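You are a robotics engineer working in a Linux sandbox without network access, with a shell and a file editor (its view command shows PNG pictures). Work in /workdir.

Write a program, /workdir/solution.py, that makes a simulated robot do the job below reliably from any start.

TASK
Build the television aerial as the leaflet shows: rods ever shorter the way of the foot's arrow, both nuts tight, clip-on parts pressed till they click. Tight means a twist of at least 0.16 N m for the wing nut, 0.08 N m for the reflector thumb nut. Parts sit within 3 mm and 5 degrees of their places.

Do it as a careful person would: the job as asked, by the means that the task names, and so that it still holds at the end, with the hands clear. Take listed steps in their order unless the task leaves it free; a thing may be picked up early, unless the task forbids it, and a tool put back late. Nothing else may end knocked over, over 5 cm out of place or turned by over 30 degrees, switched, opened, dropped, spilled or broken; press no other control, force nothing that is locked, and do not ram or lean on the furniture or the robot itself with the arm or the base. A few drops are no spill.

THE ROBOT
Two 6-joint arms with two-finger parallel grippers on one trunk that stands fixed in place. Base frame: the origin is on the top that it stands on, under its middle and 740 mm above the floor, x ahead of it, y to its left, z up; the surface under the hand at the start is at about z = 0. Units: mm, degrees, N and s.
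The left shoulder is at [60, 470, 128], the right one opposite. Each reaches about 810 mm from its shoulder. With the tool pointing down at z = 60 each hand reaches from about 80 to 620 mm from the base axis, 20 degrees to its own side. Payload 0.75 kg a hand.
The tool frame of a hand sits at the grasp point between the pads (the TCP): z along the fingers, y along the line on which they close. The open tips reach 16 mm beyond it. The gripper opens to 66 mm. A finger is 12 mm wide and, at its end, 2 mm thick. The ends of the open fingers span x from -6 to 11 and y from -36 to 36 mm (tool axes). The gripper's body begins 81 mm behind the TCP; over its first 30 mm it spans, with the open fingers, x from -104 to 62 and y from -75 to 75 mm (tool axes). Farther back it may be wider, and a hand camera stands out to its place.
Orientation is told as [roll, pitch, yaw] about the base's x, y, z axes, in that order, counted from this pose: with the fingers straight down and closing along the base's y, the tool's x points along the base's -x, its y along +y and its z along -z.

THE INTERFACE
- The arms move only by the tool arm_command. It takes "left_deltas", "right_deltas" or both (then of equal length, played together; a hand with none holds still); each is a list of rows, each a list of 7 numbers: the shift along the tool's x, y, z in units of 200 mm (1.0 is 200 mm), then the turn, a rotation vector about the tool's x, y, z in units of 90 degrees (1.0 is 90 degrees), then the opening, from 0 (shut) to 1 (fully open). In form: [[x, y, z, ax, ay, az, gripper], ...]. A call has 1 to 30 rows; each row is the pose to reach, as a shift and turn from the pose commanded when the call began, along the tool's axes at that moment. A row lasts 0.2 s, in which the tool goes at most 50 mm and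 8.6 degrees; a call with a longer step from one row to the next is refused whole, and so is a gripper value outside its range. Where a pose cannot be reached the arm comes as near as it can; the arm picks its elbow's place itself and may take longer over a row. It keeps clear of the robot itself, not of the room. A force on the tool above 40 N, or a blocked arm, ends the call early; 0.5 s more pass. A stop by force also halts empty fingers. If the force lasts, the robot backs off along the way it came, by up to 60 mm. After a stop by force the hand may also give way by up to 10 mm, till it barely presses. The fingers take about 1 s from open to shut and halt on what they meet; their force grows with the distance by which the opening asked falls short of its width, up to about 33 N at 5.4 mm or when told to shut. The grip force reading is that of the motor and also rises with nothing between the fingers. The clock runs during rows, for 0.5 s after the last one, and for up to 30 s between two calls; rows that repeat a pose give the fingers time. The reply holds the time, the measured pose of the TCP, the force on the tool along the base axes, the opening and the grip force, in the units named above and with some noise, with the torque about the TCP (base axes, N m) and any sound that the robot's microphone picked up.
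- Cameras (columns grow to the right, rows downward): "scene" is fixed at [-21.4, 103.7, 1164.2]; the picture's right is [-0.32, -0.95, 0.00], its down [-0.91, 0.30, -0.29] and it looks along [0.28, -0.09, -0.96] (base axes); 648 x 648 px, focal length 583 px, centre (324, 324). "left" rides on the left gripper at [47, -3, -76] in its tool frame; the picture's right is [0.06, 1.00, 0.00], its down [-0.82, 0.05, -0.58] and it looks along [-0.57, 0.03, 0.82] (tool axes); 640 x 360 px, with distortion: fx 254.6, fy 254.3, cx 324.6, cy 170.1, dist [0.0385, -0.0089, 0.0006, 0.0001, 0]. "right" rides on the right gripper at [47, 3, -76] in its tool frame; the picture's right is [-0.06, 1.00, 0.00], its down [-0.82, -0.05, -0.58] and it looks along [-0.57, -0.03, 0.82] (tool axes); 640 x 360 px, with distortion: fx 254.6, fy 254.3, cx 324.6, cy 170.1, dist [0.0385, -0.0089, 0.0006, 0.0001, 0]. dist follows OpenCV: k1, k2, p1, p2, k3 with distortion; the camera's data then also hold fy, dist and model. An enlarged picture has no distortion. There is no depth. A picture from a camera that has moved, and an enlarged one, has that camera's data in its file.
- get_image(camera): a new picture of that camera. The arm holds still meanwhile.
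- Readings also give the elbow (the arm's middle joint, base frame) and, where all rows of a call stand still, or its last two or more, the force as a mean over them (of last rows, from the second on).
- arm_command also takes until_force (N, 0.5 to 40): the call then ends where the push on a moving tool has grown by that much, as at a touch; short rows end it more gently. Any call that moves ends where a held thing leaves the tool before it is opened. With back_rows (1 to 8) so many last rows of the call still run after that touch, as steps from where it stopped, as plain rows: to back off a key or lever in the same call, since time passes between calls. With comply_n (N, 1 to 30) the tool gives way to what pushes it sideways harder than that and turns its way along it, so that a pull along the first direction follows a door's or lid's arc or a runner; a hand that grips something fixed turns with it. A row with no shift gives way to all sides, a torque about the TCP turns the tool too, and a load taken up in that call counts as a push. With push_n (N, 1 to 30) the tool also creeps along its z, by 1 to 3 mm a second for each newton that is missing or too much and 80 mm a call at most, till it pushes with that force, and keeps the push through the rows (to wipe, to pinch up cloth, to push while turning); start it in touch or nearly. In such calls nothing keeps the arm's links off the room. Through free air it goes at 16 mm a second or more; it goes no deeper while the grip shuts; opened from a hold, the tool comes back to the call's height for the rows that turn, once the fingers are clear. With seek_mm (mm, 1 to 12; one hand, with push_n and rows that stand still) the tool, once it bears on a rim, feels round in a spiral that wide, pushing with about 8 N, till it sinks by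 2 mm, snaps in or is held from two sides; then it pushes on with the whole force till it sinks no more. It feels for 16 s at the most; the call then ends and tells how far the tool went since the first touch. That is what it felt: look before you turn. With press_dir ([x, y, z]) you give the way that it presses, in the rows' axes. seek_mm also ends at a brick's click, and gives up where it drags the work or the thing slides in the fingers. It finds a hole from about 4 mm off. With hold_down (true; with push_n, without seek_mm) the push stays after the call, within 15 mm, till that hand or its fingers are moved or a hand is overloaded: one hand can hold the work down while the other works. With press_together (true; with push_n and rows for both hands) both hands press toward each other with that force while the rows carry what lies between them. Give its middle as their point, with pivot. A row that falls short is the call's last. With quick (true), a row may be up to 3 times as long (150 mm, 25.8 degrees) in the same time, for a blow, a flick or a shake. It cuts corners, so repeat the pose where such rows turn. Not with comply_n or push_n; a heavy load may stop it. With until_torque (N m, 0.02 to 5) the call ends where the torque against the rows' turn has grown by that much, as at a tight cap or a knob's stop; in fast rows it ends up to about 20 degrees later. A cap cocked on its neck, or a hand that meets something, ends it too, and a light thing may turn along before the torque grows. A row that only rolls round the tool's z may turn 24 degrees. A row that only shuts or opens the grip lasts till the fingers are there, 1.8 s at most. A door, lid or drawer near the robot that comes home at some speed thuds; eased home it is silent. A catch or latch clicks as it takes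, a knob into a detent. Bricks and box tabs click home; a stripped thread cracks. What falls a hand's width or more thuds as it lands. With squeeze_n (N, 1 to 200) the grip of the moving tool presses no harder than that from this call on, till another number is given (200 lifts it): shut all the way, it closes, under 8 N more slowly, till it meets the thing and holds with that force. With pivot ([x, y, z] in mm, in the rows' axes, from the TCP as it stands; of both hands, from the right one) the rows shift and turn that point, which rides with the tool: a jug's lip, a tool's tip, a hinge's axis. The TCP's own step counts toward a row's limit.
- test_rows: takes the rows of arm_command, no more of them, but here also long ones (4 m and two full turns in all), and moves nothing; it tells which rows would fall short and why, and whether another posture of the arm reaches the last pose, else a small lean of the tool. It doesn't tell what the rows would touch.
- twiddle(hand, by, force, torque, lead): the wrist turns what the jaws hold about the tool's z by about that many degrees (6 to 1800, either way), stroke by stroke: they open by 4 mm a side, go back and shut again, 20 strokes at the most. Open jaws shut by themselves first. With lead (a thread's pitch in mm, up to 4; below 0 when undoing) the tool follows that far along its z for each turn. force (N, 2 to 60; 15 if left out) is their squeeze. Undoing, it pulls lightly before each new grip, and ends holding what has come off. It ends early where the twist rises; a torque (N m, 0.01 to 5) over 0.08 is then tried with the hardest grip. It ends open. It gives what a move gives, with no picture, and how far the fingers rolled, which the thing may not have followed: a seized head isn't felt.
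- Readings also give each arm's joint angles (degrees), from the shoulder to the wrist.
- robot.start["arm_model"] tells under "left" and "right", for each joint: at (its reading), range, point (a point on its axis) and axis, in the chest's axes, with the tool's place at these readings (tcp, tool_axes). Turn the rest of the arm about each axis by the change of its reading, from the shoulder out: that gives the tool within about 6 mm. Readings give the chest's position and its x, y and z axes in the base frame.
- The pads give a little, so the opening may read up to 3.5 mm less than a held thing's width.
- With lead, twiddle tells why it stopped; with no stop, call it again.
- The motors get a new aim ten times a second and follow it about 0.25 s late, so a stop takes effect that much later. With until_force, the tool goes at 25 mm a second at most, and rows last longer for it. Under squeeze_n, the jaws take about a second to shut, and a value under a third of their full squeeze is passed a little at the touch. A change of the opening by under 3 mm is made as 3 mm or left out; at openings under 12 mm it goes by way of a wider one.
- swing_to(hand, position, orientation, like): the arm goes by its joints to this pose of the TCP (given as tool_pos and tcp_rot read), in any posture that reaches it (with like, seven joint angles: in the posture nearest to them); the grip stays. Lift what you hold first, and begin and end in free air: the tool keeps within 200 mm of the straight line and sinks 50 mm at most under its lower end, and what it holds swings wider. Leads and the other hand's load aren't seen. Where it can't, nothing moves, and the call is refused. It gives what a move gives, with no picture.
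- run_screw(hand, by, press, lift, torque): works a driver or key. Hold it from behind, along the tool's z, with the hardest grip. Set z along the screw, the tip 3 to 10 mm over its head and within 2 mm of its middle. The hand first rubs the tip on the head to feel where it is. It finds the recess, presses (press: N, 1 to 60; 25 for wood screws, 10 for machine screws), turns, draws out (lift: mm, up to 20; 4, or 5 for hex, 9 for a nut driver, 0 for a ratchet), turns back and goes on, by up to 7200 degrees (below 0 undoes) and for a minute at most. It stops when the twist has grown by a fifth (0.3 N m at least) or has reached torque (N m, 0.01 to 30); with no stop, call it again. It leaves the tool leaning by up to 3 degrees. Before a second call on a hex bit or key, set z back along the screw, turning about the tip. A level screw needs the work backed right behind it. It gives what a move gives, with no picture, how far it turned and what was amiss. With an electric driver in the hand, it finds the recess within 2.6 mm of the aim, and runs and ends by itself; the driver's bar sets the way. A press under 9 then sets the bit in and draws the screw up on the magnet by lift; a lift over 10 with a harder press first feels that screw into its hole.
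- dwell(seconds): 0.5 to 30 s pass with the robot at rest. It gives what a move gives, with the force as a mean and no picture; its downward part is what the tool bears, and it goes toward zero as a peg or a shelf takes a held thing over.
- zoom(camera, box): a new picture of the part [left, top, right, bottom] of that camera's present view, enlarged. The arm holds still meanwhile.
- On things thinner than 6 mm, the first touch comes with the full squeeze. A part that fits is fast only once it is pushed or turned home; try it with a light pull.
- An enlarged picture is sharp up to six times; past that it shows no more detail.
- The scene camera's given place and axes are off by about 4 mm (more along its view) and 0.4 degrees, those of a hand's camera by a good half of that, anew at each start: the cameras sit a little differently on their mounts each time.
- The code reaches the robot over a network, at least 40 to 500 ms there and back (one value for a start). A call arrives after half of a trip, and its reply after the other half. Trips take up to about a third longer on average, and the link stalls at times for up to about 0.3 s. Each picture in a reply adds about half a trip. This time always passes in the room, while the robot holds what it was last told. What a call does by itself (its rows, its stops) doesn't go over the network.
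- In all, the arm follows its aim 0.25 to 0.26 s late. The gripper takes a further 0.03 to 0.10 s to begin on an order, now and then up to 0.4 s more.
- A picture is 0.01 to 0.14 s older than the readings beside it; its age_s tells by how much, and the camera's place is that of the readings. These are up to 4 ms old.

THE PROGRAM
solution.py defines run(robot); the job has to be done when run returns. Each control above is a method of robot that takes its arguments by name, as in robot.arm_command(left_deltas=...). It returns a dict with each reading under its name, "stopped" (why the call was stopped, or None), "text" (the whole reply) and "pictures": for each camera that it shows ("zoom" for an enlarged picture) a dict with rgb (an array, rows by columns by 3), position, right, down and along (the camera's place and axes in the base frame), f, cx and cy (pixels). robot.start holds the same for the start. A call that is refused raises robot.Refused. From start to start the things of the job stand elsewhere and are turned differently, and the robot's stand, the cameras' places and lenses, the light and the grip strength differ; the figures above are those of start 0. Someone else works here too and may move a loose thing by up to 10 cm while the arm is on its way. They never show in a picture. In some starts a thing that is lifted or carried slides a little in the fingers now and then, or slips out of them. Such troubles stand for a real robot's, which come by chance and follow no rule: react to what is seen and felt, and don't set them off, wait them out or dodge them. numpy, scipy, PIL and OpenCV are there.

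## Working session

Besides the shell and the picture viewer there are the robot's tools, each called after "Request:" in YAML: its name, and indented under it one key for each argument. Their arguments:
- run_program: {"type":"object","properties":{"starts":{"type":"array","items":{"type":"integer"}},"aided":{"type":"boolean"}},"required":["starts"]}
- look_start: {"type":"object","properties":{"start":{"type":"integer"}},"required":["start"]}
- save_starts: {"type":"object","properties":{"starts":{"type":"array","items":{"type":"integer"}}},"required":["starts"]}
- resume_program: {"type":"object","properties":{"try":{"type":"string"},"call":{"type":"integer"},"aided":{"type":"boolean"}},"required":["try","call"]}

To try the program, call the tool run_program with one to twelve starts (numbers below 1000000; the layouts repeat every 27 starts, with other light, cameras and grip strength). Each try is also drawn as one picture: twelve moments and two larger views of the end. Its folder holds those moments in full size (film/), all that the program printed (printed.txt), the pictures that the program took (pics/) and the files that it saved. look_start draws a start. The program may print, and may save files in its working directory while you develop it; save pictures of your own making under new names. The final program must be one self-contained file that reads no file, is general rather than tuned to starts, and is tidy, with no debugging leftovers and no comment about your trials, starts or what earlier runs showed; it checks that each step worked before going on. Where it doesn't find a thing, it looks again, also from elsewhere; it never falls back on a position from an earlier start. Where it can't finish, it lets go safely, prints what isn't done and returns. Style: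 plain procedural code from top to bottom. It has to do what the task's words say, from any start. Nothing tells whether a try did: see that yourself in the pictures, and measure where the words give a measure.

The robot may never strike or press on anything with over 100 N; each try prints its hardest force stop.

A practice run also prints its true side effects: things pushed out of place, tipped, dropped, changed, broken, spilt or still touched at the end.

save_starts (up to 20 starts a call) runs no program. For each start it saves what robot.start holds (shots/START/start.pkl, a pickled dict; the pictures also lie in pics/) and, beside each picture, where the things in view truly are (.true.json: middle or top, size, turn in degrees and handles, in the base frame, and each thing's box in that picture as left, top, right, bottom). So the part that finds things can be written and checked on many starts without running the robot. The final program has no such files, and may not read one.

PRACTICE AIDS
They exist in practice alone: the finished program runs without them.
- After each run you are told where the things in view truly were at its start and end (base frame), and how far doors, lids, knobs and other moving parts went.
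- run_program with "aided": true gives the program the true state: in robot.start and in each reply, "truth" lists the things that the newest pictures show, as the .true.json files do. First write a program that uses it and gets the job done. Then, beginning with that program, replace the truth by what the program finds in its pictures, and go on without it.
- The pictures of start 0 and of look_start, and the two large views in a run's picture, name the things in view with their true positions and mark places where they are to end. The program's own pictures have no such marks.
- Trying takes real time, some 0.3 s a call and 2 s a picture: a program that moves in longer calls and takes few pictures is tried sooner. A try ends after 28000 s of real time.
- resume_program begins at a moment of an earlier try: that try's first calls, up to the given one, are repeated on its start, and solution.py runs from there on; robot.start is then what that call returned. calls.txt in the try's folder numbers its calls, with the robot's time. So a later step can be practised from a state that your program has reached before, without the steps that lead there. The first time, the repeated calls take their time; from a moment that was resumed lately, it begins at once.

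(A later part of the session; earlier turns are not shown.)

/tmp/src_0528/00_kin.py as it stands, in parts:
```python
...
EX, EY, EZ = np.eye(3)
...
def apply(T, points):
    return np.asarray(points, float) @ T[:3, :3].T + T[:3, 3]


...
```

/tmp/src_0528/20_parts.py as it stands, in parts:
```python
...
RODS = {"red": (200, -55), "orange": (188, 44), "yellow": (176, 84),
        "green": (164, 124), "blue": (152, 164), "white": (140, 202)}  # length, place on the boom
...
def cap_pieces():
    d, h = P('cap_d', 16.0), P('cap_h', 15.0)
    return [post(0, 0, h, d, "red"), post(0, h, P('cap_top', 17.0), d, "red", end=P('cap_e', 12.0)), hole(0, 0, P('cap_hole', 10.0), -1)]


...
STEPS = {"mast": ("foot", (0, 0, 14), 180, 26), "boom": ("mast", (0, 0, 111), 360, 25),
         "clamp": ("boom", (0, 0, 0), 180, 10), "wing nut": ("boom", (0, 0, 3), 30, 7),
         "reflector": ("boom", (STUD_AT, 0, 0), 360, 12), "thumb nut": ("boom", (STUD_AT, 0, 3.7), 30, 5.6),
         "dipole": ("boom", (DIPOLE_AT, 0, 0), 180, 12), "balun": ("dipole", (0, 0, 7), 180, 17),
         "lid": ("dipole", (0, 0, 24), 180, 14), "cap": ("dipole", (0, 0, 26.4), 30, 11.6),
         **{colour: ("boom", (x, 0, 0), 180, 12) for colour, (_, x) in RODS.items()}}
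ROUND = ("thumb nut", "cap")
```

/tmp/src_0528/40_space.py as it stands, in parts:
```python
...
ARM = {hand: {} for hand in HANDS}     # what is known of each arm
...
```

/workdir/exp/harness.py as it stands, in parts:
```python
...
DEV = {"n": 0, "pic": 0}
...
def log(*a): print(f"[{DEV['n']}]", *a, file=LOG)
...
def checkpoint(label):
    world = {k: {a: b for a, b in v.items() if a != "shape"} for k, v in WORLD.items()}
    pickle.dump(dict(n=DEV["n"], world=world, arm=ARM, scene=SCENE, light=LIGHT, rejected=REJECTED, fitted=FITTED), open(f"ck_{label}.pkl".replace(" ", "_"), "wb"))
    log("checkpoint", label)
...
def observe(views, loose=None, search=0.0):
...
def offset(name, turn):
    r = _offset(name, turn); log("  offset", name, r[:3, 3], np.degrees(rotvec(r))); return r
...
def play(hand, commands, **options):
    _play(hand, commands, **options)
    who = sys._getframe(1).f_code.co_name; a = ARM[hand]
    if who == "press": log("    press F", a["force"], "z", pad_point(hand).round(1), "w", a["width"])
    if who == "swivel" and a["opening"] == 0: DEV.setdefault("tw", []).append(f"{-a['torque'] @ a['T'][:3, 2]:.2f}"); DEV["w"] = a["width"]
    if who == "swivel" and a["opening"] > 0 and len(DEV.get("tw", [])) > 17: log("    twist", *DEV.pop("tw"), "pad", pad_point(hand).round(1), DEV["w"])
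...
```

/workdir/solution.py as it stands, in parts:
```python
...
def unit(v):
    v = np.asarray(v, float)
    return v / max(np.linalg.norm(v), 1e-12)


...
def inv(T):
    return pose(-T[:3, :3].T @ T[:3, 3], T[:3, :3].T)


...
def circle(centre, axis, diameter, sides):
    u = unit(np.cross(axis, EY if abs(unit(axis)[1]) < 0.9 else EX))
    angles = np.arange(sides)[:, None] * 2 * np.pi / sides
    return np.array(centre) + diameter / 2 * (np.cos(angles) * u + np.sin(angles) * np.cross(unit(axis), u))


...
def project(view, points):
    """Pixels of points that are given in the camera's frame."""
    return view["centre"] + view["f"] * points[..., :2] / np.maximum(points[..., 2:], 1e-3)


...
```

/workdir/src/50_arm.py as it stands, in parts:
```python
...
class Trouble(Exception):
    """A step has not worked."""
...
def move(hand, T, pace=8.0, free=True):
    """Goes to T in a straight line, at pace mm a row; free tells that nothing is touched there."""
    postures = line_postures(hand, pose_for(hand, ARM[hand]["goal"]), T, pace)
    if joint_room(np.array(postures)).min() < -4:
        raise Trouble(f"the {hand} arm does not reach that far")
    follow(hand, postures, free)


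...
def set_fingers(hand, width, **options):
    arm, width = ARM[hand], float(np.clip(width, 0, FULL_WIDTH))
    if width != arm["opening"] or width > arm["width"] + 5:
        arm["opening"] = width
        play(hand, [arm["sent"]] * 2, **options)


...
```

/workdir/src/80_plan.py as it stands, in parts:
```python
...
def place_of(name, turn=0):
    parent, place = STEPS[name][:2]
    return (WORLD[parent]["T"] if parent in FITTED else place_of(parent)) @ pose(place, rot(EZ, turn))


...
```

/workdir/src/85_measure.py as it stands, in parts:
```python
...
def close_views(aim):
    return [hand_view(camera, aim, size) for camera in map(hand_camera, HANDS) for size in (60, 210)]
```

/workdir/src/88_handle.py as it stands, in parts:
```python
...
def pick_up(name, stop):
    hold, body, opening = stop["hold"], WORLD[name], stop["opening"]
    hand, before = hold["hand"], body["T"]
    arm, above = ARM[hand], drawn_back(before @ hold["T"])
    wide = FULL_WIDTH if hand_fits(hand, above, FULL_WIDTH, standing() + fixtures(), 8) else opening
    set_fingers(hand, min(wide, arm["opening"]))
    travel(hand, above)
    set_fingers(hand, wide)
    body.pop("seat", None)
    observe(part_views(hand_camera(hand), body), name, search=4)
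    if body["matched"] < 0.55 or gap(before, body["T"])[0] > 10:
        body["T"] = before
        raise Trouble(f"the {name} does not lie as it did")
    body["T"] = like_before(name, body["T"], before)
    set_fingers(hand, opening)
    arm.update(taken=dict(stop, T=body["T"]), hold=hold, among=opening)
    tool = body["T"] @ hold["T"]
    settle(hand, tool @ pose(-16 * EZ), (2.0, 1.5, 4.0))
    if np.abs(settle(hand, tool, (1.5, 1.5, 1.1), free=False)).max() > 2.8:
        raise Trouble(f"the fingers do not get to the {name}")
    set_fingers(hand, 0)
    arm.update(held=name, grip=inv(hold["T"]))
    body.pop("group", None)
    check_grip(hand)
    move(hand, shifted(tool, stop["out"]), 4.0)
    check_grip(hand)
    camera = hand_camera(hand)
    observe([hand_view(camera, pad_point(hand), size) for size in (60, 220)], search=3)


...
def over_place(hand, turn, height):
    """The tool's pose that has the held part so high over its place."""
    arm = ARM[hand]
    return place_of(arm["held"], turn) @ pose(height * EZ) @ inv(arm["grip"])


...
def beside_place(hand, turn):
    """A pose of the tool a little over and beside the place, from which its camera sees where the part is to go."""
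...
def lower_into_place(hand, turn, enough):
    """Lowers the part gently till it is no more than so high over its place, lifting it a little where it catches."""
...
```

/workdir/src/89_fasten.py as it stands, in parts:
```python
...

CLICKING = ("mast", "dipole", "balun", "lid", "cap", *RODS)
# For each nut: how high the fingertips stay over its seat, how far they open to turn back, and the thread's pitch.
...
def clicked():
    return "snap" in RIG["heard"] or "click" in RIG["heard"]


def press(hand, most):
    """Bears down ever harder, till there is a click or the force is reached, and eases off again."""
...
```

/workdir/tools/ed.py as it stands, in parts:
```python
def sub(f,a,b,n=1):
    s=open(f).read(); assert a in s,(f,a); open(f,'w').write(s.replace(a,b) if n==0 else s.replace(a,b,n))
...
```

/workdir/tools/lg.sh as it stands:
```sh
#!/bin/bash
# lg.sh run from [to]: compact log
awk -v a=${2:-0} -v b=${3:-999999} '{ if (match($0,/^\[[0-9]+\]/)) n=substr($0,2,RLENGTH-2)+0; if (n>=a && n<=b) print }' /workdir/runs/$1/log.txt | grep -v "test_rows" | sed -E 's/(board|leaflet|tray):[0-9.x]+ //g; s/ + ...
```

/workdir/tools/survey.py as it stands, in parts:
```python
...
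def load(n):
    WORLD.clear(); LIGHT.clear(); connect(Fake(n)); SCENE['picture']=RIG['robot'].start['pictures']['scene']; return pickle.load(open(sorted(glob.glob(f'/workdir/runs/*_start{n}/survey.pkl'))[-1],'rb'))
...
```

```bash
cd /workdir; cat > /tmp/w.py <<'E'
import pickle,glob
for s in (0,2,7,14):
    for f in sorted(glob.glob(f'runs/034_start{s}/ck_fail*.pkl')):
        d=pickle.load(open(f,'rb'))
        print(s,d['n'],[(h,a['held'],round(a['width'],1),a['opening']) for h,a in d['arm'].items() if a['held']])
E
python /tmp/w.py; cat runs/034_start0/printed.txt | tail -5; ls runs/034_start0 | grep -v "^o\|^ck"
```

```text
0 84 [('left', 'mast', 0.0, 0.0)]
0 140 [('left', 'mast', 18.9, 0.0)]
0 1123 [('left', 'cap', 8.6, 0.0)]
0 1150 [('left', 'cap', 8.6, 0.0)]
0 1175 [('left', 'cap', 8.4, 0.0)]
0 1199 [('left', 'cap', 8.4, 0.0)]
2 95 []
2 964 [('left', 'cap', 8.5, 0.0)]
2 990 [('left', 'cap', 8.2, 0.0)]
2 1013 []
2 1036 [('left', 'cap', 8.5, 0.0)]
2 1062 [('left', 'cap', 8.2, 0.0)]
7 910 [('left', 'cap', 8.3, 0.0)]
7 932 [('left', 'cap', 8.5, 0.0)]
7 954 [('left', 'cap', 8.5, 0.0)]
7 975 [('left', 'cap', 8.8, 0.0)]
7 1006 [('left', 'cap', 8.2, 0.0)]
7 1044 []
14 125 []
14 997 [('left', 'cap', 8.8, 0.0)]
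14 1025 [('left', 'cap', 8.4, 0.0)]
14 1056 [('left', 'cap', 8.4, 0.0)]
14 1093 [('left', 'cap', 8.4, 0.0)]
14 1125 [('left', 'cap', 8.4, 0.0)]
[1150] cap: the cap is not in the fingers
[1175] cap: the cap is not in the fingers
[1199] cap: the cap is not in the fingers
given up after lid
calls 1199 cpu 148
calls.txt
film
film.png
log.txt
pics
printed.txt
solution.py
```

View /workdir/runs/034_start0/o1120.jpg

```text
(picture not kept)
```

```bash
cd /workdir; cat tools/ed.py; python - <<'E'
import sys; sys.path.insert(0,'tools')
from ed import *
sub('src/88_handle.py','''    set_fingers(hand, 0)
    arm.update(held=name''','''    set_fingers(hand, 0, squeeze_n=SOFT.get(name, 200))
    arm.update(held=name''')
sub('src/20_parts.py','''ROUND = ("thumb nut", "cap")''','''ROUND = ("thumb nut", "cap")
SOFT = {"cap": 12}   # parts that give in a grip, and how hard they may be squeezed''')
sub('src/89_fasten.py','''CLICKING = ("mast", "dipole", "balun", "lid", "cap", *RODS)''','''CLICKING = ("mast", "dipole", "lid", "cap", *RODS)''')
sub('src/20_parts.py','''"lid": ("dipole", (0, 0, 24), 180, 14)''','''"lid": ("dipole", (0, 0, 25), 180, 13)''')
E
cat > exp/x1.py <<'E'


def press_home(hand, turn):
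    name = ARM[hand]["held"]
    for most in (30, 34, 34):
        lower_into_place(hand, turn, 4.0)
        press(hand, most)
        if clicked():
            return
        observe(close_views(apply(place_of(name), STEPS[name][3] * EZ)), search=3)
        log("NOCLICK", name); offset(name, turn)
        if name == "cap":
            play(hand, [ARM[hand]["sent"]] * 5, squeeze_n=200)
            press(hand, most)
            observe(close_views(apply(place_of(name), STEPS[name][3] * EZ)), search=3); offset(name, turn)
            return
        if most == 34: checkpoint("noclick"); raise KeyboardInterrupt
        move(hand, over_place(hand, turn, STEPS[name][3] + 14), 3.0)
        move(hand, beside_place(hand, turn), 4.0)
    raise Trouble(f"the {name} does not click")
DEV["most"] = 3
E
python tools/build.py exp/harness.py exp/x1.py; echo /workdir/runs/034_start0/ck_lid.pkl > resume.txt
```

```text
def sub(f,a,b,n=1):
    s=open(f).read(); assert a in s,(f,a); open(f,'w').write(s.replace(a,b) if n==0 else s.replace(a,b,n))
def cut(f,a,b,new):
    s=open(f).read(); i=s.index(a); j=s.index(b,i) if b else len(s); open(f,'w').write(s[:i]+new+s[j:])
2652 lines
```

Request:
resume_program:
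  try: "034_start0"
  call: 1111

```text
start 0: the program ran to its end; ended at 2011 s after 126 calls; force stops 0; side effects: aerial boot is still touched; picture: runs/035_start0/film.png
truly, at the start (base frame, mm): aerial boom middle [103.0, -77.0, 12.0], turned -95.0 degrees; boom clamp middle [158.0, -344.0, 10.0], turned 174.0 degrees; reflector grid middle [411.0, 456.0, 58.0], turned 97.0 degrees; balun board middle [400.0, 285.0, 24.0], turned -90.0 degrees; aerial mast middle [151.0, 312.0, 15.0], turned 7.0 degrees; wing nut middle [229.0, -373.0, 15.0], turned 19.0 degrees; red aerial rod middle [385.0, -330.0, 21.0], turned -90.0 degrees; orange aerial rod middle [385.0, -225.0, 21.0], turned -90.0 degrees; yellow aerial rod middle [385.0, -400.0, 21.0], turned -90.0 degrees; green aerial rod middle [385.0, -295.0, 21.0], turned -90.0 degrees; blue aerial rod middle [385.0, -365.0, 21.0], turned -90.0 degrees; white aerial rod middle [385.0, -260.0, 21.0], turned -90.0 degrees; reflector thumb nut middle [177.0, -306.0, 15.0], turned -132.0 degrees; dipole loop middle [360.0, 350.0, 26.0], turned -90.0 degrees; grey dipole lid middle [298.0, 257.0, 13.0], turned -127.0 degrees; red dust cap middle [469.0, 307.0, 17.0], turned 77.0 degrees
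truly, at the end (base frame, mm): aerial boom middle [365.0, 30.0, 130.0], turned -90.0 degrees; boom clamp middle [365.0, 29.0, 131.0], turned 90.0 degrees; reflector grid middle [364.0, 215.0, 171.0], turned -90.0 degrees; balun board middle [365.0, 150.0, 156.0], turned 90.0 degrees; aerial mast middle [365.0, 30.0, 83.0], turned 90.0 degrees; wing nut middle [365.0, 30.0, 145.0], turned 96.0 degrees; red aerial rod middle [385.0, -330.0, 21.0], turned -90.0 degrees; orange aerial rod middle [385.0, -225.0, 21.0], turned -90.0 degrees; yellow aerial rod middle [385.0, -400.0, 21.0], turned -90.0 degrees; green aerial rod middle [385.0, -295.0, 21.0], turned -90.0 degrees; blue aerial rod middle [385.0, -365.0, 21.0], turned -90.0 degrees; white aerial rod middle [385.0, -260.0, 21.0], turned -90.0 degrees; reflector thumb nut middle [364.0, 200.0, 143.0], turned -11.0 degrees; dipole loop middle [364.0, 150.0, 139.0], turned 90.0 degrees; grey dipole lid middle [364.0, 150.0, 155.0], turned -90.0 degrees; red dust cap middle [235.0, -106.0, 16.0], turned -149.0 degrees
[1139] cap: the cap is not in the fingers
[1173] cap: the cap is not in the fingers
[1203] cap: the cap is not in the fingers
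[1237] cap: the cap is not in the fingers
given up after lid
calls 1237 cpu 22
```

```bash
cd /workdir; W=200 tools/lg.sh 035_start0 1120 1180; sed -i 's/034_start{s}/035_start{s}/; s/(0,2,7,14)/(0,)/' /tmp/w.py; python /tmp/w.py; ls runs/035_start0/o*
```

```text
[1121] < plan leg(left w16/28 at [471. 307. 25.] lean 50 up -1.0 out 40 q38 -> left w16/28 at [ 196. -113. 16.] lean 40 up 0.0 out 40 q15 last False)
[1121] > pick_up cap left w16/28 at [471. 307. 25.] lean 50 up -1.0 out 40 q38
[1124] observe left d[ 0.68 -1.54 -1.27]/1.1 foot:0.63x565 dipole:0.76x251 reflector:0.85x390 lid:0.86x269 boom:0.90x450 red:0.46x204 orange:0.61x500 yellow:0.98x105 green:0.79x277 blue:0.97x31 balun:
[1126] settle 1 calls, miss [-0. 0.93 -2.23] 0.5 bias [ 0. -0.38 0.91 -0.06 -0.62 0.04] F [-2.4 0.3 -0.4]
[1128] settle 2 calls, miss [0.6 0.85 0.05] 0.7 bias [ 0. -0.38 0.91 -0.06 -0.62 0.04] F [-1.3 0. -1.1]
[1132] observe left d[ 0.82 0.03 -1.94]/0.9 foot:0.73x286 dipole:0.99x68 reflector:0.89x87 red:0.19x278 orange:0.60x496 yellow:0.42x380 green:0.36x378 blue:0.27x324 cap:0.54x270 white:0.44x320 
[1132] grip [-2.45 0.27 2.78] [ 0.17 -4.98 0.13] width 11.6
[1132] > put_down left left w16/28 at [ 196. -113. 16.] lean 40 up 0.0 out 40 q16
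[1134] > explored_route left [ -0.99 25.72 100.57 56.45 71.96 -122.72] [ 81.14 31.24 85.14 -28.9 28.95 -134.71] 400
[1134] < explored_route [12]
[1139] < put_down TROUBLE the cap is not in the fingers
[1139] < do_step TROUBLE the cap is not in the fingers
[1139] FAILED cap the cap is not in the fingers
[1139] checkpoint fail1
[1139] > let_go left 28
[1141] > do_step cap 1
[1141] > take_stock
[1153] > inspect cap
[1156] observe right d[0.23 0.64 0.24]/0.3 foot:0.85x500 dipole:1.00x12 boom:0.90x381 orange:0.96x291 wing nut:0.87x214 mast:0.95x280 white:0.91x355 clamp:0.91x233 cap:0.89x468 moved [-0.01 -0.59 -0.4
[1156] recognise cap {'score': 1.17, 'edges': 0.74, 'colour': 0.86, 'shown': 1.0, 'seen': 227.0} off [0.8 3.2]
[1156] observe right d[0.21 0.35 0.12]/0.0 foot:0.85x500 dipole:1.00x12 boom:0.89x382 orange:0.96x291 wing nut:0.87x214 mast:0.95x280 white:0.91x355 clamp:0.91x233 cap:0.89x468 moved [ 0.26 0.49 -0.17
[1156] < inspect True
[1156] > plan cap True
[1159] < plan leg(left w16/28 at [ 239. -111. 16.] lean 30 up -0.0 out 40 q18 -> left w16/28 at [200. 0. 8.] lean 50 up 1.0 out 40 q36 last False)
[1159] > pick_up cap left w16/28 at [ 239. -111. 16.] lean 30 up -0.0 out 40 q18
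[1166] observe left d[ 1.05 -0.24 0.6 ]/1.0 foot:0.92x327 cap:0.86x342 moved [-0.38 2.09 -0.55]/0.4
[1168] settle 1 calls, miss [1.88 0.23 1.57] 0.3 bias [-0. -0.23 0.74 -0.13 -0.47 0.13] F [ 1.2 -1.8 -0.3]
[1172] settle 4 calls, miss [0.29 1.2 0.36] 0.3 bias [-0. -0.23 0.74 -0.13 -0.47 0.13] F [ 0.1 3.3 -1.3]
[1173] < pick_up TROUBLE the cap is not in the fingers
[1173] < do_step TROUBLE the cap is not in the fingers
[1173] FAILED cap the cap is not in the fingers
[1173] checkpoint fail2
[1173] > let_go left 28
[1175] > do_step cap 2
[1175] > take_stock
0 1139 [('left', 'cap', 10.8, 0.0)]
0 1173 [('left', 'cap', 10.8, 0.0)]
0 1203 [('right', 'cap', 11.1, 0.0)]
0 1237 [('left', 'cap', 10.8, 0.0)]
runs/035_start0/o1115.jpg
runs/035_start0/o1124.jpg
runs/035_start0/o1132.jpg
runs/035_start0/o1156.jpg
runs/035_start0/o1166.jpg
runs/035_start0/o1191.jpg
runs/035_start0/o1198.jpg
runs/035_start0/o1221.jpg
runs/035_start0/o1230.jpg
```

```bash
cd /workdir; W=200 tools/lg.sh 035_start0 1111 1121; cat src/70_find.py
```

```text
[1111] checkpoint survey
[1111] checkpoint mast
[1111] checkpoint boom
[1111] checkpoint clamp
[1111] checkpoint wing nut
[1111] checkpoint reflector
[1111] checkpoint thumb nut
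[1111] checkpoint dipole
[1111] checkpoint balun
[1111] checkpoint lid
[1111] > do_step cap 0
[1111] > inspect cap
[1115] observe left d[ 0.5 -0.24 0.34]/0.3 foot:0.66x134 reflector:0.86x37 boom:0.81x26 cap:0.79x444 moved [-0.48 -0.14 0.34]/1.4
[1115] recognise cap {'score': 1.16, 'edges': 0.72, 'colour': 0.89, 'shown': 1.0, 'seen': 210.0} off [ 17.3 179.6]
[1115] observe left d[-0.06 -0.16 0.77]/0.1 foot:0.65x134 reflector:0.86x37 boom:0.81x26 cap:0.82x420 moved [ 0.24 -0.3 -0.18]/0.7
[1115] < inspect True
[1115] > plan cap True
[1121] < plan leg(left w16/28 at [471. 307. 25.] lean 50 up -1.0 out 40 q38 -> left w16/28 at [ 196. -113. 16.] lean 40 up 0.0 out 40 q15 last False)
[1121] > pick_up cap left w16/28 at [471. 307. 25.] lean 50 up -1.0 out 40 q38


# ---------------------------------------------------------------- finding things whose place is not known
# A colour is a range of log(red / green), log(blue / green) and log brightness, in the light that makes the mat MAT.

MAT = np.array([-0.33, -0.14, 0.0], np.float32)
COLOURS = {"metal": ((-0.15, 0.05), (-0.12, 0.05), (-0.25, 2)), "grey": ((-0.08, 0.02), (-0.04, 0.04), (-0.15, 0.9)),
           "white": ((-0.08, 0.05), (-0.1, 0.03), (0.2, 2)), "black": ((-0.12, 0.05), (-0.06, 0.06), (-3, -0.35)),
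           "dark": ((-0.1, 0.05), (-0.05, 0.08), (-3, -0.1)), "red": ((0.6, 2), (-0.25, 0.05), (-0.8, 0.4)),
           "orange": ((0.35, 0.8), (-1.1, -0.45), (-0.5, 0.5)), "yellow": ((0, 0.2), (-2, -0.8), (-0.35, 0.7)),
           "green": ((-1.1, -0.5), (-0.8, -0.35), (-0.7, 0.3)), "blue": ((-0.7, -0.25), (0.38, 0.9), (-0.7, 0.3)),
           "brass": ((-0.05, 0.3), (-1.1, -0.58), (-0.8, 0.3)), "board": ((-0.5, -0.3), (-0.55, -0.32), (-0.8, -0.2)),
           "mat": ((-0.4, -0.26), (-0.18, -0.1), (-0.35, 0.3)), "wood": ((0.05, 0.25), (-0.42, -0.22), (-0.5, 0.4)),
           "mixed": ((-0.5, 0.7), (-1, 0.1), (-2, 0.3))}
LABELS = {colour: i + 1 for i, colour in enumerate(COLOURS)}
LIGHT = {}   # camera -> how it shows the mat

UPRIGHT, UPTURNED, ON_SIDE, ON_END = np.eye(3), rot(EX, 180), rot(EX, 90), rot(EY, 90)
# For each part, in the order of the search: the colour and the point to look for, and the ways in which it may lie,
# each with the turn about the vertical after which it looks the same again.
LOOKS = {"foot": ("black", (0, 0, 30), [(rot(EZ, yaw), 90) for yaw in (0, 90, 180, 270)]),
         "dipole": ("black", (0, 0, 12), [(UPRIGHT, 180), (UPTURNED, 180), (ON_END, 360)]),
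         "reflector": ("black", (-15, 0, 0), [(UPRIGHT, 360), (ON_END.T, 360), (rot(EY, 115), 360)]),
         "lid": ("grey", (0, 0, 0), [(UPRIGHT, 180), (UPTURNED, 180)]),
         "boom": ("metal", (0, 0, -7.5), [(UPRIGHT, 180)]),
         "mast": ("metal", (0, 0, 50), [(ON_SIDE, 360), (UPRIGHT, 180), (rot(EY, 77), 360)]),
         **{colour: (colour, (0, 0, 2), [(UPRIGHT, 180), (ON_END, 360), (rot(EY, 120), 360), (UPTURNED, 180)]) for colour in RODS},
         "balun": ("board", (0, 0, 2), [(UPRIGHT, 180), (rot(EX, 120), 360), (rot(EY, 116), 360)]),
         "clamp": ("metal", (0, 0, 0), [(UPRIGHT, 180), (UPTURNED, 180), (ON_SIDE, 360), (ON_END, 360)]),
         "wing nut": ("metal", (0, 0, 7), [(ON_SIDE, 360), (UPRIGHT, 180), (UPTURNED, 180), (rot(EX, 124), 360)]),
         "thumb nut": ("brass", (0, 0, 8), [(UPRIGHT, 1), (UPTURNED, 1), (ON_SIDE, 360)]),
         "cap": ("red", (0, 0, 8), [(UPRIGHT, 1), (UPTURNED, 1), (ON_SIDE, 360)])}
PLATES = ("mat", "dark", "wood")   # colours of faces on which things may lie


def tints(image):
    red, green, blue = np.moveaxis(np.log(image + 12), -1, 0)
    return np.stack([red - green, blue - green, np.log(image.mean(-1) + 12)], -1)


def likeness(tint, colour):
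    low, high = np.array(COLOURS[colour], np.float32).T
    beyond = np.maximum(np.maximum(low - tint, tint - high), 0) / np.array([0.07, 0.07, 0.18], np.float32)
    return 1 / (1 + np.sum(beyond * beyond, -1)) ** 1.5


def paint(view, bodies, skip=()):
    """A picture of the bodies in which each pixel holds the label of its colour."""
    canvas, back = np.zeros(view["size"][::-1], np.uint8), inv(view["camera"]["T"])
    for body in bodies:
        for solid in sorted(body["shape"]["solids"], key=lambda s: -s["size"]):
            corners = apply(back @ body["T"], solid["corners"])
            if corners[:, 2].max() > 20 and solid["colour"] not in skip:
                corners[:, 2] = np.maximum(corners[:, 2], 5)
                hull = cv2.convexHull(np.int32(16 * np.clip(project(view, corners), -2e4, 2e4)))
                cv2.fillConvexPoly(canvas, hull, LABELS[solid["colour"]], shift=4)
    return canvas


def light_of(view):
    """How the view shows the mat; where too little of it is in sight, as that camera last did."""
    name, tint = view["camera"].get("hand", "scene"), tints(view["image"][::5, ::5])
    if "board" in WORLD:
        mat = paint(view, [*WORLD.values(), *blind(view)])[::5, ::5] == LABELS["mat"]
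        if mat.sum() > 400:
            LIGHT[name] = np.median(tint[mat], 0)
    green = tint[..., 0] + tint[..., 1]
    return LIGHT.get(name, np.median(tint[green <= np.percentile(green, 20)], 0))


def free_pixels(level, known):
    return level["clear"] & (cv2.dilate(paint(level, known, PLATES), np.ones((3, 3))) == 0)


def level_view(view, low, high, scale, known=()):
    """The view as from the same eye looking straight down, of the bench from low to high at scale pixels a mm."""
    eye, down = view["camera"]["T"][:3, 3], UPTURNED
    out = {"camera": {"T": pose(eye, down)}, "f": scale * (eye[2] - 12), "faint": view["faint"], "scale": scale,
           "centre": scale * np.array([eye[0] - low[0], high[1] - eye[1]]),
           "size": np.int32(scale * np.subtract(high, low)[:2])}
    lenses = [np.array([[v["f"], 0, v["centre"][0]], [0, v["f"], v["centre"][1]], [0, 0, 1]]) for v in (view, out)]
    warp, size = lenses[1] @ down.T @ view["camera"]["T"][:3, :3] @ np.linalg.inv(lenses[0]), out["size"].tolist()
    if "light" not in view:
        view["light"] = light_of(view)
        view["clear"] = cv2.erode(np.uint8((paint(view, blind(view)) == 0) & view["image"].any(2)), np.ones((9, 9)))
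    out["image"] = cv2.warpPerspective(view["image"], warp, size, borderMode=cv2.BORDER_REPLICATE)
    out["clear"] = cv2.warpPerspective(view["clear"], warp, size) > 0
    out["free"] = free_pixels(out, known)
    out["tint"] = tints(out["image"]) - view["light"] + MAT
    coarse = cv2.resize(np.uint8(np.clip(128 + 80 * out["tint"], 0, 255)), None, fx=0.33 / scale, fy=0.33 / scale)
    ground = (np.float32(cv2.resize(cv2.medianBlur(coarse, 27), size)) - 128) / 80
    out["odd"] = np.minimum(np.linalg.norm((out["tint"] - ground) * np.float32([5, 5, 3]), axis=2), 1)
    return out


def support_height(points):
    """The height of the bench, a board or the foot's plate under each of the points."""
    height = np.zeros(len(points))
    for name in ("board", "tray", "foot"):
        if name in WORLD:
            plate = WORLD[name]["shape"]["solids"][0]["corners"].max(0)
            inside = np.all(np.abs(apply(inv(WORLD[name]["T"]), points)[:, :2]) < plate[:2], 1)
            height[inside] = WORLD[name]["T"][2, 3] + plate[2]
    return height


def laid_down(T, shape, eye):
    """The pose moved along the line of sight till the shape rests on what is under it."""
    points = apply(T, shape["probes"])
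    ray = eye - apply(T, shape["centre"])
    ground = support_height(points)
    rise = np.max(ground - points[:, 2]) if np.mean(ground > ground.min()) > 0.25 else ground.min() - points[:, 2].min()
    return shifted(T, ray / ray[2] * rise)


def slide(level, shape, T, reach, near=None):
    """Slides the shape over the level view by up to reach mm; gives the best score and pose.

    With near (a pixel), only what lies round that counts."""
    body, reach = body_at(T, shape), int(reach * level["scale"])
    if ("maps", id(shape)) not in level:
        wanted = {solid["colour"] for solid in shape["solids"]}
        colours = [np.where(level["free"], likeness(level["tint"], c), np.float32(0.25)) if c in wanted else None for c in COLOURS]
        level["maps", id(shape)] = np.where(level["free"], edge_maps(level, 1), np.float32(0.25)), colours
    edges, colours = level["maps", id(shape)]
    _, pixels, normals, _ = outline(level, body, most=150 if near is None else 500, border=-reach)
    labels = paint(dict(level, f=level["f"] / 2, centre=level["centre"] / 2, size=level["size"] // 2), [body])
    inside = cv2.findNonZero(labels)
    inside = np.zeros((0, 2), int) if inside is None else inside.reshape(-1, 2)
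    if near is not None:
        keep = np.flatnonzero(np.linalg.norm(pixels - near, axis=1) < 36 * level["scale"])
        pixels, normals = pixels[keep[::1 + len(keep) // 70]], normals[keep[::1 + len(keep) // 70]]
        inside = inside[np.linalg.norm(2 * inside - near, axis=1) < 36 * level["scale"]]
    if len(pixels) < 8 or not len(inside):
        return 0, T
    found = labels[inside[:, 1], inside[:, 0]]
    groups = [inside[found == label] for label in np.unique(found)]
    inside = np.vstack([g[np.linspace(0, len(g) - 1, 6 + 30 * len(g) // len(inside)).astype(int)] for g in groups])
    scores = (0.6 * slide_scores(edges, directions(normals), pixels, reach, level["size"])
              + 0.4 * slide_scores(colours, labels[inside[:, 1], inside[:, 0]] - 1, 2 * inside, reach, level["size"]))
    v, u = np.unravel_index(np.argmax(scores), scores.shape)
    mm = (level["camera"]["T"][2, 3] - middle(body)[2]) / level["f"]
    return scores[v, u], shifted(T, mm * np.array([u - reach, reach - v, 0]))


def best_slide(level, shape, poses, reach, near=None):
    return max((slide(level, shape, T, reach, near) for T in poses), key=lambda result: result[0])


def turns_about(T, point, angles):
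    return [pose(point, rot(EZ, angle)) @ pose(-point) @ T for angle in angles]


def whole_boom(level, T):
    """From a pose that lies somewhere along the boom, the one that has both ends right."""
    for _ in range(2):
        T = best_slide(level, SHAPES["boom"], [T @ pose(EX * x) for x in range(-200, 201, 20)], 11)[1]
        score, T = best_slide(level, SHAPES["boom"], turns_about(T, T[:3, 3], np.arange(-3, 4) * 0.4), 4)
    return score, T


def guesses(view, name, spot, known, reach=10):
    """The likeliest poses, with scores, of the part whose marked point shows near this spot of the bench."""
    _, anchor, rests = LOOKS[name]
    shape, eye = SHAPES[name], view["camera"]["T"][:3, 3]
    large, half = shape["radius"] > 40, (2 if name == "boom" else 1.2) * shape["radius"] + reach + 35
    level = level_view(view, spot - half, spot + half, 1.0 if large else 1.5, known)
    near, found = project(level, apply(inv(level["camera"]["T"]), spot)) if large else None, []
    for rest, period in rests:
        starts = turns_about(pose(spot - rest @ anchor, rest), spot, range(0, period, 15))
        tries = [slide(level, shape, laid_down(T, shape, eye), reach, near) for T in starts]
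        scores = np.array([score for score, _ in tries])
        peaks = np.flatnonzero((scores >= np.roll(scores, 1)) & (scores >= np.roll(scores, -1)) & (scores > 0.36))
        for score, T in (tries[i] for i in peaks[np.argsort(-scores[peaks])][:2]):
            for step in (4, 1.3) if large else (5,):
                score, T = best_slide(level, shape, turns_about(T, apply(T, anchor), np.arange(-2, 3) * step), 5)
            found.append((score, T))
    if name == "boom" and found:
        return [whole_boom(level, max(found, key=lambda f: f[0])[1])]
    if name == "mast":
        found = [best_slide(level, shape, [T @ pose(EZ * z) for z in (-30, -15, 0, 15, 30)], 8) if T[2, 2] < 0.5 else (score, T)
                 for score, T in found + [(0, T @ pose(EZ * 100, UPTURNED)) for _, T in found]]
    return found


def seeds(level, name, count):
    """The spots of the bench that stand out most in the colour and size of the part, and by how much."""
    colour, scale = LOOKS[name][0], level["scale"]
    size = np.linalg.norm(np.ptp(np.vstack([s["corners"] for s in SHAPES[name]["solids"] if s["colour"] == colour]), axis=0))
    like = cv2.GaussianBlur(likeness(level["tint"], colour) * level["odd"] * level["free"], (0, 0), 2 * scale)
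    _, patches, boxes, centres = cv2.connectedComponentsWithStats(np.uint8(like > 0.25))
    fitting = np.exp(-0.4 * np.abs(np.log(np.hypot(boxes[:, 2], boxes[:, 3]) / (scale * size)))) * (np.arange(len(boxes)) > 0)
    strength = cv2.GaussianBlur(like, (0, 0), 4.5 * scale) * np.float32(fitting)[patches]
    rows, columns = np.nonzero(patches)
    strength[rows, columns] *= 1 - 0.3 * np.tanh(np.hypot(*((columns, rows) - centres[patches[rows, columns]].T)) / (scale * size))
    strength[paint(level, [WORLD[n] for n in ("tray", "foot") if n in WORLD and n != name]) > 0] *= 0.4
    out = []
    while len(out) < count and strength.max() > 0.05:
        v, u = np.unravel_index(np.argmax(strength), strength.shape)
        out.append((strength[v, u], level["camera"]["T"][:3, 3] * [1, 1, 0] + [*((u, v) - level["centre"]) * [1, -1] / scale, 12]))
        strength[patches == patches[v, u]] *= 0.6
        cv2.circle(strength, (int(u), int(v)), int(22 * scale), 0, -1)
    return out


def rest_tie(body):
    """A loose part lies on what is under it, about as flat as it does now; at a board's edge that is less sure."""
    up, points = np.abs(body["T"][2, :3]), apply(body["T"], body["shape"]["probes"])
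    edge = np.ptp(support_height(points + 4 * np.sign(points - middle(body)))) > 1
    return tie(None, body, 6 - (2 if edge else 5) * up ** 8, 12 if edge else 4 + 6 * up)


def best_views(views, body, known):
    """The views, one a camera and three at most, that show the body best."""
    if len(views) == 1:
        return views
    worth, chosen = [], {}
    for view in views:
        local = apply(inv(view["camera"]["T"]), middle(body))
        off = np.abs(project(view, local) - view["size"] / 2) - view["size"] / 2
        near = local[2] > 20 and off.max() * local[2] < body["shape"]["radius"] * view["f"]
        points = apply(body["T"], body["shape"]["probes"][::1 + len(body["shape"]["probes"]) // 40])
        pixels = project(view, apply(inv(view["camera"]["T"]), points))
        inside = points[np.all((pixels > 0) & (pixels < view["size"]), 1) & near]
        shown = in_sight(view["camera"]["T"][:3, 3], inside, [*known, *blind(view)]).sum() if len(inside) else 0
        worth.append(shown / len(points) * min(view["f"] / np.linalg.norm(local), 3))
    for i in np.argsort(worth)[::-1]:
        if worth[i] > 0.5 * max(worth):
            chosen.setdefault(id(views[i]["camera"]), views[i])
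    return list(chosen.values())[:3]


def best_twin(views, body, known):
    """The boom either way round, on any face and slid along itself: the pose whose ends, pegs and stud the views bear out."""
    shape, slides, options = body["shape"], np.arange(-30, 30.1, 0.5), []
    for yaw, roll in itertools.product((0, 180), (0, 90, 180, 270)):
        T, evidence = body["T"] @ pose(-7.5 * EZ, rot(EZ, yaw) @ rot(EX, roll)) @ pose(7.5 * EZ), np.zeros(len(slides))
        for view in views:
            index, _, normals, _ = outline(view, body_at(T, shape), known, 4000, border=-40)
            across = np.abs(shape["along"][index, 0]) < 0.7
            pixels = project(view, apply(inv(view["camera"]["T"]) @ T, shape["points"][index[across]] + slides[:, None, None] * EX))
            sides = [np.clip(np.round(pixels + s * normals[across]), 0, view["size"] - 1).astype(int) for s in (-1.5, 1.5)]
            a, b = (view["image"][side[..., 1], side[..., 0]] for side in sides)
            contrast = np.linalg.norm(a - b, axis=2) / (1.5 * (a + b).mean(2) + 90)
            strength = contrast ** 2 / (contrast ** 2 + (2 * view["faint"]) ** 2)
            evidence += (strength * np.all((pixels > 2) & (pixels < view["size"] - 3), 2)).sum(1)
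        options.append((evidence.max() - np.median(evidence), T @ pose(slides[np.argmax(evidence)] * EX)))
    return max(options, key=lambda option: option[0])[1]


def colour_score(view, name, body, known):
    """How well the colours in and round the body's outline agree with it, and which share of it is in sight."""
    low = middle(body) - 1.3 * body["shape"]["radius"] - 35
    level = level_view(view, low, 2 * middle(body) - low, 1.0 if body["shape"]["radius"] > 40 else 1.5, known)
    labels, own = paint(level, [body]), LOOKS[name][0]
    likes = {colour: likeness(level["tint"][where], colour) for colour, label in LABELS.items()
             if (where := (labels == label) & level["free"]).any()}
    if own not in likes:
        return 0.0, 0.0
    ring = (cv2.dilate(labels, np.ones((11, 11))) > 0) & (cv2.dilate(labels, np.ones((5, 5))) == 0) & level["free"]
    spill = np.sum(likeness(level["tint"][ring], own) * level["odd"][ring]) / (1 + ring.sum())
    return (likes[own].mean() + np.concatenate([*likes.values()]).mean()) / 2 - spill, level["free"][labels > 0].mean()


def judge(views, name, T, known):
    """The part fitted to the views from this pose on, with how well its edges and colours agree with them."""
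    body, eye = body_at(T, SHAPES[name], edges=0.0, colour=0.0, shown=0.0, seen=0), views[0]["camera"]["T"][:3, 3]
    body["T"] = laid_down(T, body["shape"], eye)
    views = best_views(views, body, known)
    if not views:
        return body
    fit(views, [body], [body], [rest_tie(body)], known, search=5 * (len(views) > 1), rounds=(9, 6))
    if name == "boom":
        body["T"] = best_twin(views, body, known)
    _, matches = fit(views, [body], [body], [rest_tie(body)], known, rounds=(4, 3), most=1500)
    if len(views) == 1:
        body["T"] = laid_down(body["T"], body["shape"], eye)
    if body["seen"] > 25:
        colours, shares = np.array([colour_score(view, name, body, known) for view in views]).T
        body.update(edges=np.concatenate([m["weight"] for m in matches]).mean(), shown=shares.max(),
                    colour=np.average(colours, weights=shares + 1e-6))
    return body


def recognise(views, name, spots, known, reach=10, also=()):
    """The best fit of the part near any of the spots, each of which goes with a view; or None."""
    found = sorted((g for view, spot in spots for g in guesses(view, name, spot, known, reach)), key=lambda g: -g[0])
    poses = [*also] + [T for score, T in found[:6] if score > max(0.4, found[0][0] - 0.15)]
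    bodies = [judge(views, name, T, known) for T in poses]
    for body in bodies:
        rivals = max(b["seen"] for b in bodies if np.linalg.norm(middle(b) - middle(body)) < 20 + 0.5 * b["shape"]["radius"])
        body["score"] = body["edges"] + 0.5 * body["colour"]
        body["rank"] = body["score"] + 0.2 * body["shown"] - 0.6 * (body["edges"] - 0.3) * (1 - body["seen"] / max(rivals, 1))
    return max(bodies, key=lambda body: body["rank"], default=None)


def find_fixtures(view):
    """Finds the kit's board, the tray of leads and the leaflet, and corrects the fixed camera's pose by the board."""
    level = level_view(view, (-150, -1150), (850, 900), 0.4)
    score, T = best_slide(level, SHAPES["board"], [pose((340, 0, 0), rot(EZ, yaw)) for yaw in range(-100, -79, 2)], 330)
    board = WORLD["board"] = body_at(T, SHAPES["board"])
    fit([view], [board], [board, SCENE], [tie(None, SCENE, 5, 0.5), tie(None, board, (9, 9, 0.01), (0.01, 0.01, 2))],
        rounds=(14, 8, 4), most=600)
    if board["matched"] < 0.4:
        raise Trouble("the kit's board is not in sight")
    del view["light"]
    whole = dict(make_view(SCENE["picture"], SCENE), blind=RIG["arms at start"])
    level = level_view(whole, (-150, -1150), (1250, 900), 0.4)
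    for name, places in (("tray", [(580, 0, 0)]), ("leaflet", [(x, 185, 0) for x in range(-160, 161, 40)])):
        T = best_slide(level, SHAPES[name], [board["T"] @ pose(place) for place in places], 30)[1]
        body = WORLD[name] = body_at(T, SHAPES[name])
        fit([view, whole], [body], [body], [tie(None, body, (20, 20, 0.01), (0.01, 0.01, 3))], search=15)
```

View /workdir/runs/035_start0/o1132.jpg

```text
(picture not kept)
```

```bash
cd /workdir; python - <<'E'
import cv2,numpy as np
ims=[cv2.imread(f'runs/035_start0/o{n}.jpg')[:358,:640] for n in (1115,1156,1166,1191,1198,1221)]
ims=[cv2.resize(i[60:300,170:470],(450,360)) for i in ims]
cv2.imwrite('/tmp/a.jpg',np.vstack([np.hstack(ims[:3]),np.hstack(ims[3:])]))
E
cat src/10_solids.py | sed -n 1,98p
```

```text
# ---------------------------------------------------------------- shapes: unions of convex solids

def loft(a, b, colour, smooth=False, caps=True):
    """The convex solid between two polygons with matching corners."""
    a, b = np.array(a, float), np.array(b, float)
    centre, n = np.vstack([a, b]).mean(0), len(a)
    a2, b2 = np.roll(a, -1, 0), np.roll(b, -1, 0)
    normals = np.vstack([np.cross(b2 - a, b - a2), np.cross(a, a2).sum(0), np.cross(b, b2).sum(0)])
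    on = np.vstack([(a + b + a2 + b2) / 4, a.mean(0), b.mean(0)])
    normals *= np.sign(np.sum(normals * (on - centre), 1))[:, None] / np.linalg.norm(normals, axis=1)[:, None]
    edges = [(a[i], b[i], normals[i], normals[(i - 1) % n], smooth) for i in range(n)]
    if caps:
        edges += [(a[i], a2[i], normals[i], normals[n], False) for i in range(n)]
        edges += [(b[i], b2[i], normals[i], normals[n + 1], False) for i in range(n)]
    return {"planes": np.column_stack([normals, np.sum(normals * on, 1)]), "edges": edges,
            "corners": np.vstack([a, b]), "colour": colour, "size": np.linalg.norm(np.vstack([a, b]) - centre, axis=1).max()}


def prism(outline, axis, low, high, colour):
    """An outline in the other two axes, drawn out along axis 0, 1 or 2."""
    return loft(np.insert(np.array(outline, float), axis, low, 1),
                np.insert(np.array(outline, float), axis, high, 1), colour)


def span(size):
    return (-size / 2, size / 2) if np.isscalar(size) else size


def block(x, y, z, colour):
    """A box; each extent is a centred size or a (low, high) pair."""
    (x0, x1), (y0, y1) = span(x), span(y)
    return prism([(x0, y0), (x1, y0), (x1, y1), (x0, y1)], 2, *span(z), colour)


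def circle(centre, axis, diameter, sides):
    u = unit(np.cross(axis, EY if abs(unit(axis)[1]) < 0.9 else EX))
    angles = np.arange(sides)[:, None] * 2 * np.pi / sides
    return np.array(centre) + diameter / 2 * (np.cos(angles) * u + np.sin(angles) * np.cross(unit(axis), u))


def tube(p, q, diameter, colour, end=None, sides=16, caps=True):
    axis = np.subtract(q, p)
    return loft(circle(p, axis, diameter, sides), circle(q, axis, end or diameter, sides), colour, sides > 6, caps)


def post(x, z0, z1, diameter, colour, end=None, sides=20):
    return tube((x, 0, z0), (x, 0, z1), diameter, colour, end, sides)


def mark(outline, normal):
    """A closed line drawn on a face."""
    outline, normal = np.array(outline, float), np.array(normal, float)
    return {"edges": [(p, q, normal, normal, False) for p, q in zip(outline, np.roll(outline, -1, 0))]}


def hole(x, z, diameter, facing=1):
    return mark(circle((x, 0, z), EZ, diameter, 16), EZ * facing)


def mirrored(make):
    return [piece for s in (1, -1) for piece in make(s)]


def depth_outside(shape, points):
    """For each point, about how far it lies outside each solid (below zero: inside)."""
    planes = shape["planes"]
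    return np.maximum.reduceat(points @ planes[:, :3].T - planes[:, 3], shape["first"], axis=1)


def make_shape(pieces, step=0.7):
    """Joins solids and marks and samples their edges; seams in a flush face are no edges."""
    solids = [s for s in pieces if "planes" in s]
    edges = [(*e, s.get("colour")) for s in pieces for e in s["edges"]]
    shape = {"solids": solids, "planes": np.vstack([s["planes"] for s in solids]),
             "first": np.cumsum([0] + [len(s["planes"]) for s in solids[:-1]]),
             "corners": np.vstack([s["corners"] for s in solids])}
    p, q, na, nb, smooth, colour = (np.array(column) for column in zip(*edges))
    counts = np.maximum(1, np.round(np.linalg.norm(q - p, axis=1) / step).astype(int))
    index = np.repeat(np.arange(len(edges)), counts)
    share = np.concatenate([(np.arange(n) + 0.5) / n for n in counts])
    points = p[index] + share[:, None] * (q - p)[index]

    def covered(offsets):
        chunks = np.array_split(points + offsets[index], 1 + len(points) // 2000)
        return np.concatenate([depth_outside(shape, c).min(1) < 0 for c in chunks])

    past_a, past_b = covered(0.1 * na - 0.05 * nb), covered(0.1 * nb - 0.05 * na)
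    real = np.where(covered(0.1 * (na + nb)), past_a != past_b, ~past_a & ~past_b)
    index, share, points = index[real], share[real], points[real]
    along = (q - p) / np.linalg.norm(q - p, axis=1)[:, None]
    shape.update(points=points, along=along[index], na=na[index], nb=nb[index], smooth=smooth[index],
                 colour=colour[index], edge=index, share=share, ends=(p, q))
    shape["probes"] = points[np.unique(np.round(points / 3.0), axis=0, return_index=True)[1]]
    shape["low"], shape["high"] = shape["corners"].min(0), shape["corners"].max(0)
    shape["centre"] = (shape["low"] + shape["high"]) / 2
    shape["radius"] = np.linalg.norm(shape["corners"] - shape["centre"], axis=1).max()
    return shape
```

View /tmp/a.jpg

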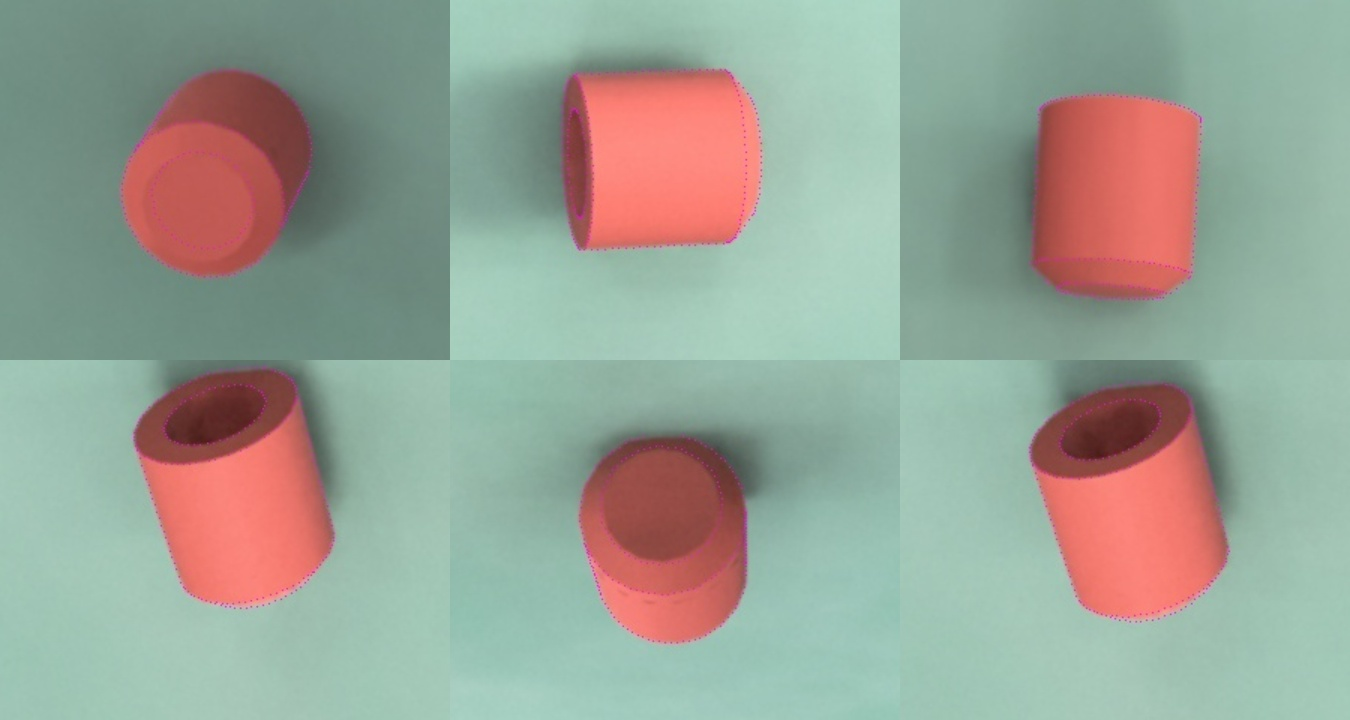

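```bash
cd /workdir; python - <<'E'
import sys; sys.path.insert(0,'tools')
from ed import *
sub('src/70_find.py','''def judge(views, name, T, known):''','''def wrong_end(view, body):
    """Whether the end of the cap that faces the camera is the other one, as told by the dark of its bore."""
    T = inv(view["camera"]["T"]) @ body["T"]
    facing = unit(T[:3, 3]) @ T[:3, 2]
    rings = [apply(T, circle((0, 0, 0 if facing > 0 else 17), EZ, diameter, 12)) for diameter in (5, 13)]
    pixels = [np.clip(project(view, ring), 0, view["size"] - 1).astype(int) for ring in rings]
    inner, outer = (view["image"][at[:, 1], at[:, 0]].mean() for at in pixels)
    return abs(facing) > 0.5 and (inner < 0.85 * outer) != (facing > 0)


def judge(views, name, T, known):''')
sub('src/70_find.py','''                    colour=np.average(colours, weights=shares + 1e-6))
''','''                    colour=np.average(colours, weights=shares + 1e-6))
        body["edges"] -= 0.15 * (name == "cap" and wrong_end(views[0], body))
''')
sub('src/20_parts.py','SOFT = {"cap": 12}','SOFT = {"cap": 4}')
sub('src/20_parts.py',"P('cap_e', 12.0)","P('cap_e', 11.3)")
E
grep -n "cap_" dims.json; grep -n "def P" -A6 tools/build.py | head -20; python tools/build.py exp/harness.py exp/x1.py; grep -n "def cap_pieces" -A3 solution.py
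```

```text
1:{"g_x1": 18.23317968282601, "g_y0": 2.654287531438574, "f_x0": -1.3878453772433534, "f_x1": 8.73691577519864, "f_y0": -0.36997141009986945, "f_y1": 0.23832275173887774, "g_x0": -14.903472344666934, "g_y1": 19.674459952760696, "rest_top": 20, "rest_w": 14, "rk0": 240, "rk1": 445, "rky": 45, "dr0": -338, "dr1": -302, "dry": 20, "rr0": -423, "rr1": -367, "mh_x": -255, "mh_y": -111.5, "mh_a": 11, "mh_b": 16.6, "mh_c": 9, "mh_h": 18, "bd_x": 899.4, "bd_y": 339.4, "foot_t": 11.7, "sock_o": 30.6, "sock_i": 22.9, "ar0": 50, "ar1": 80, "ar2": 11, "ar3": 100, "sock_c": 26.2, "p0": -120, "p1": -55, "p2": 44, "p3": 84, "p4": 124, "p5": 164, "p6": 202, "boom_hole": 5.5, "stud": -170, "stud_h": 9.3, "stud_d": 4.0, "peg_h": 2, "peg_d": 3.6, "cl_web": 3, "cl_w": 22, "cl_leg": 8, "ch_in": 15.5, "ch_cw": 1.7, "ch_ch": 1.7, "cl_hole": 5.5, "rf_back": -40, "rf_web": 3.7, "rf_w": 22, "rf_z0": 14, "rf_z1": 47, "rf_z2": 80, "rf_x": -34, "rf_front": 10, "rf_leg": 12, "rf_p0": -40, "rf_p1": -28, "rf_pw": 14.6, "rf_top": 88.5, "rf_hole": 4.4, "rf_d": 5.9, "bl_t": 1.8, "bl_hex": 11.5, "bl_neck": 26.6, "bl_hd": 6.5, "bl_x": 31.2, "bl_y": 37.1, "bl_d": 9.4, "bl_top": 31, "bl_e": 4.2, "bl_cx": 11.7, "bl_c0": 10, "bl_c1": 15.8, "bl_cz": 5.5, "mast_low": 92, "mast_seat": 96, "mast_rim": 102, "mast_w": 22, "mast_in": 15.5, "mast_top": 121, "bolt_d": 5.0, "w0x": 6, "w0z": 1.5, "w1x": 17, "w1z": 8.3, "w2x": 18, "w2z": 16, "w3x": 11, "w3z": 17, "w4x": 5, "w4z": 9, "hub_h": 9, "hub_d": 13.8, "w_hole": 5.6, "wing_t": 3, "rod_z": 8.7, "rod_w": 21.9, "rod_leg": 12, "rod_top": 12.8, "rod_d": 5.7, "th_c": 4, "th_cd": 11, "th_h": 14, "th_d": 16.1, "th_hole": 4.5, "dp_floor": 7, "dp_rim": 24, "dp_z": 11.5, "dp_x": 11, "dp_r": 102, "dp_d": 5.8, "dp_l": 30, "dp_w": 22, "dp_leg": 12, "dp_web": 3.5, "dp_wall":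 3, "ld_top": 2.4, "ld_skirt": 7.4, "ld_x": 43.1, "ld_y": 49.1, "ld_hole": 10.3, "cap_d": 16, "cap_h": 14.9, "cap_top": 17, "cap_e": 11.6, "cap_hole": 10.0}
2663 lines
331:def cap_pieces():
332-    d, h = 16, 14.9
333-    return [post(0, 0, h, d, "red"), post(0, h, 17, d, "red", end=11.6), hole(0, 0, 10, -1)]
334-
```

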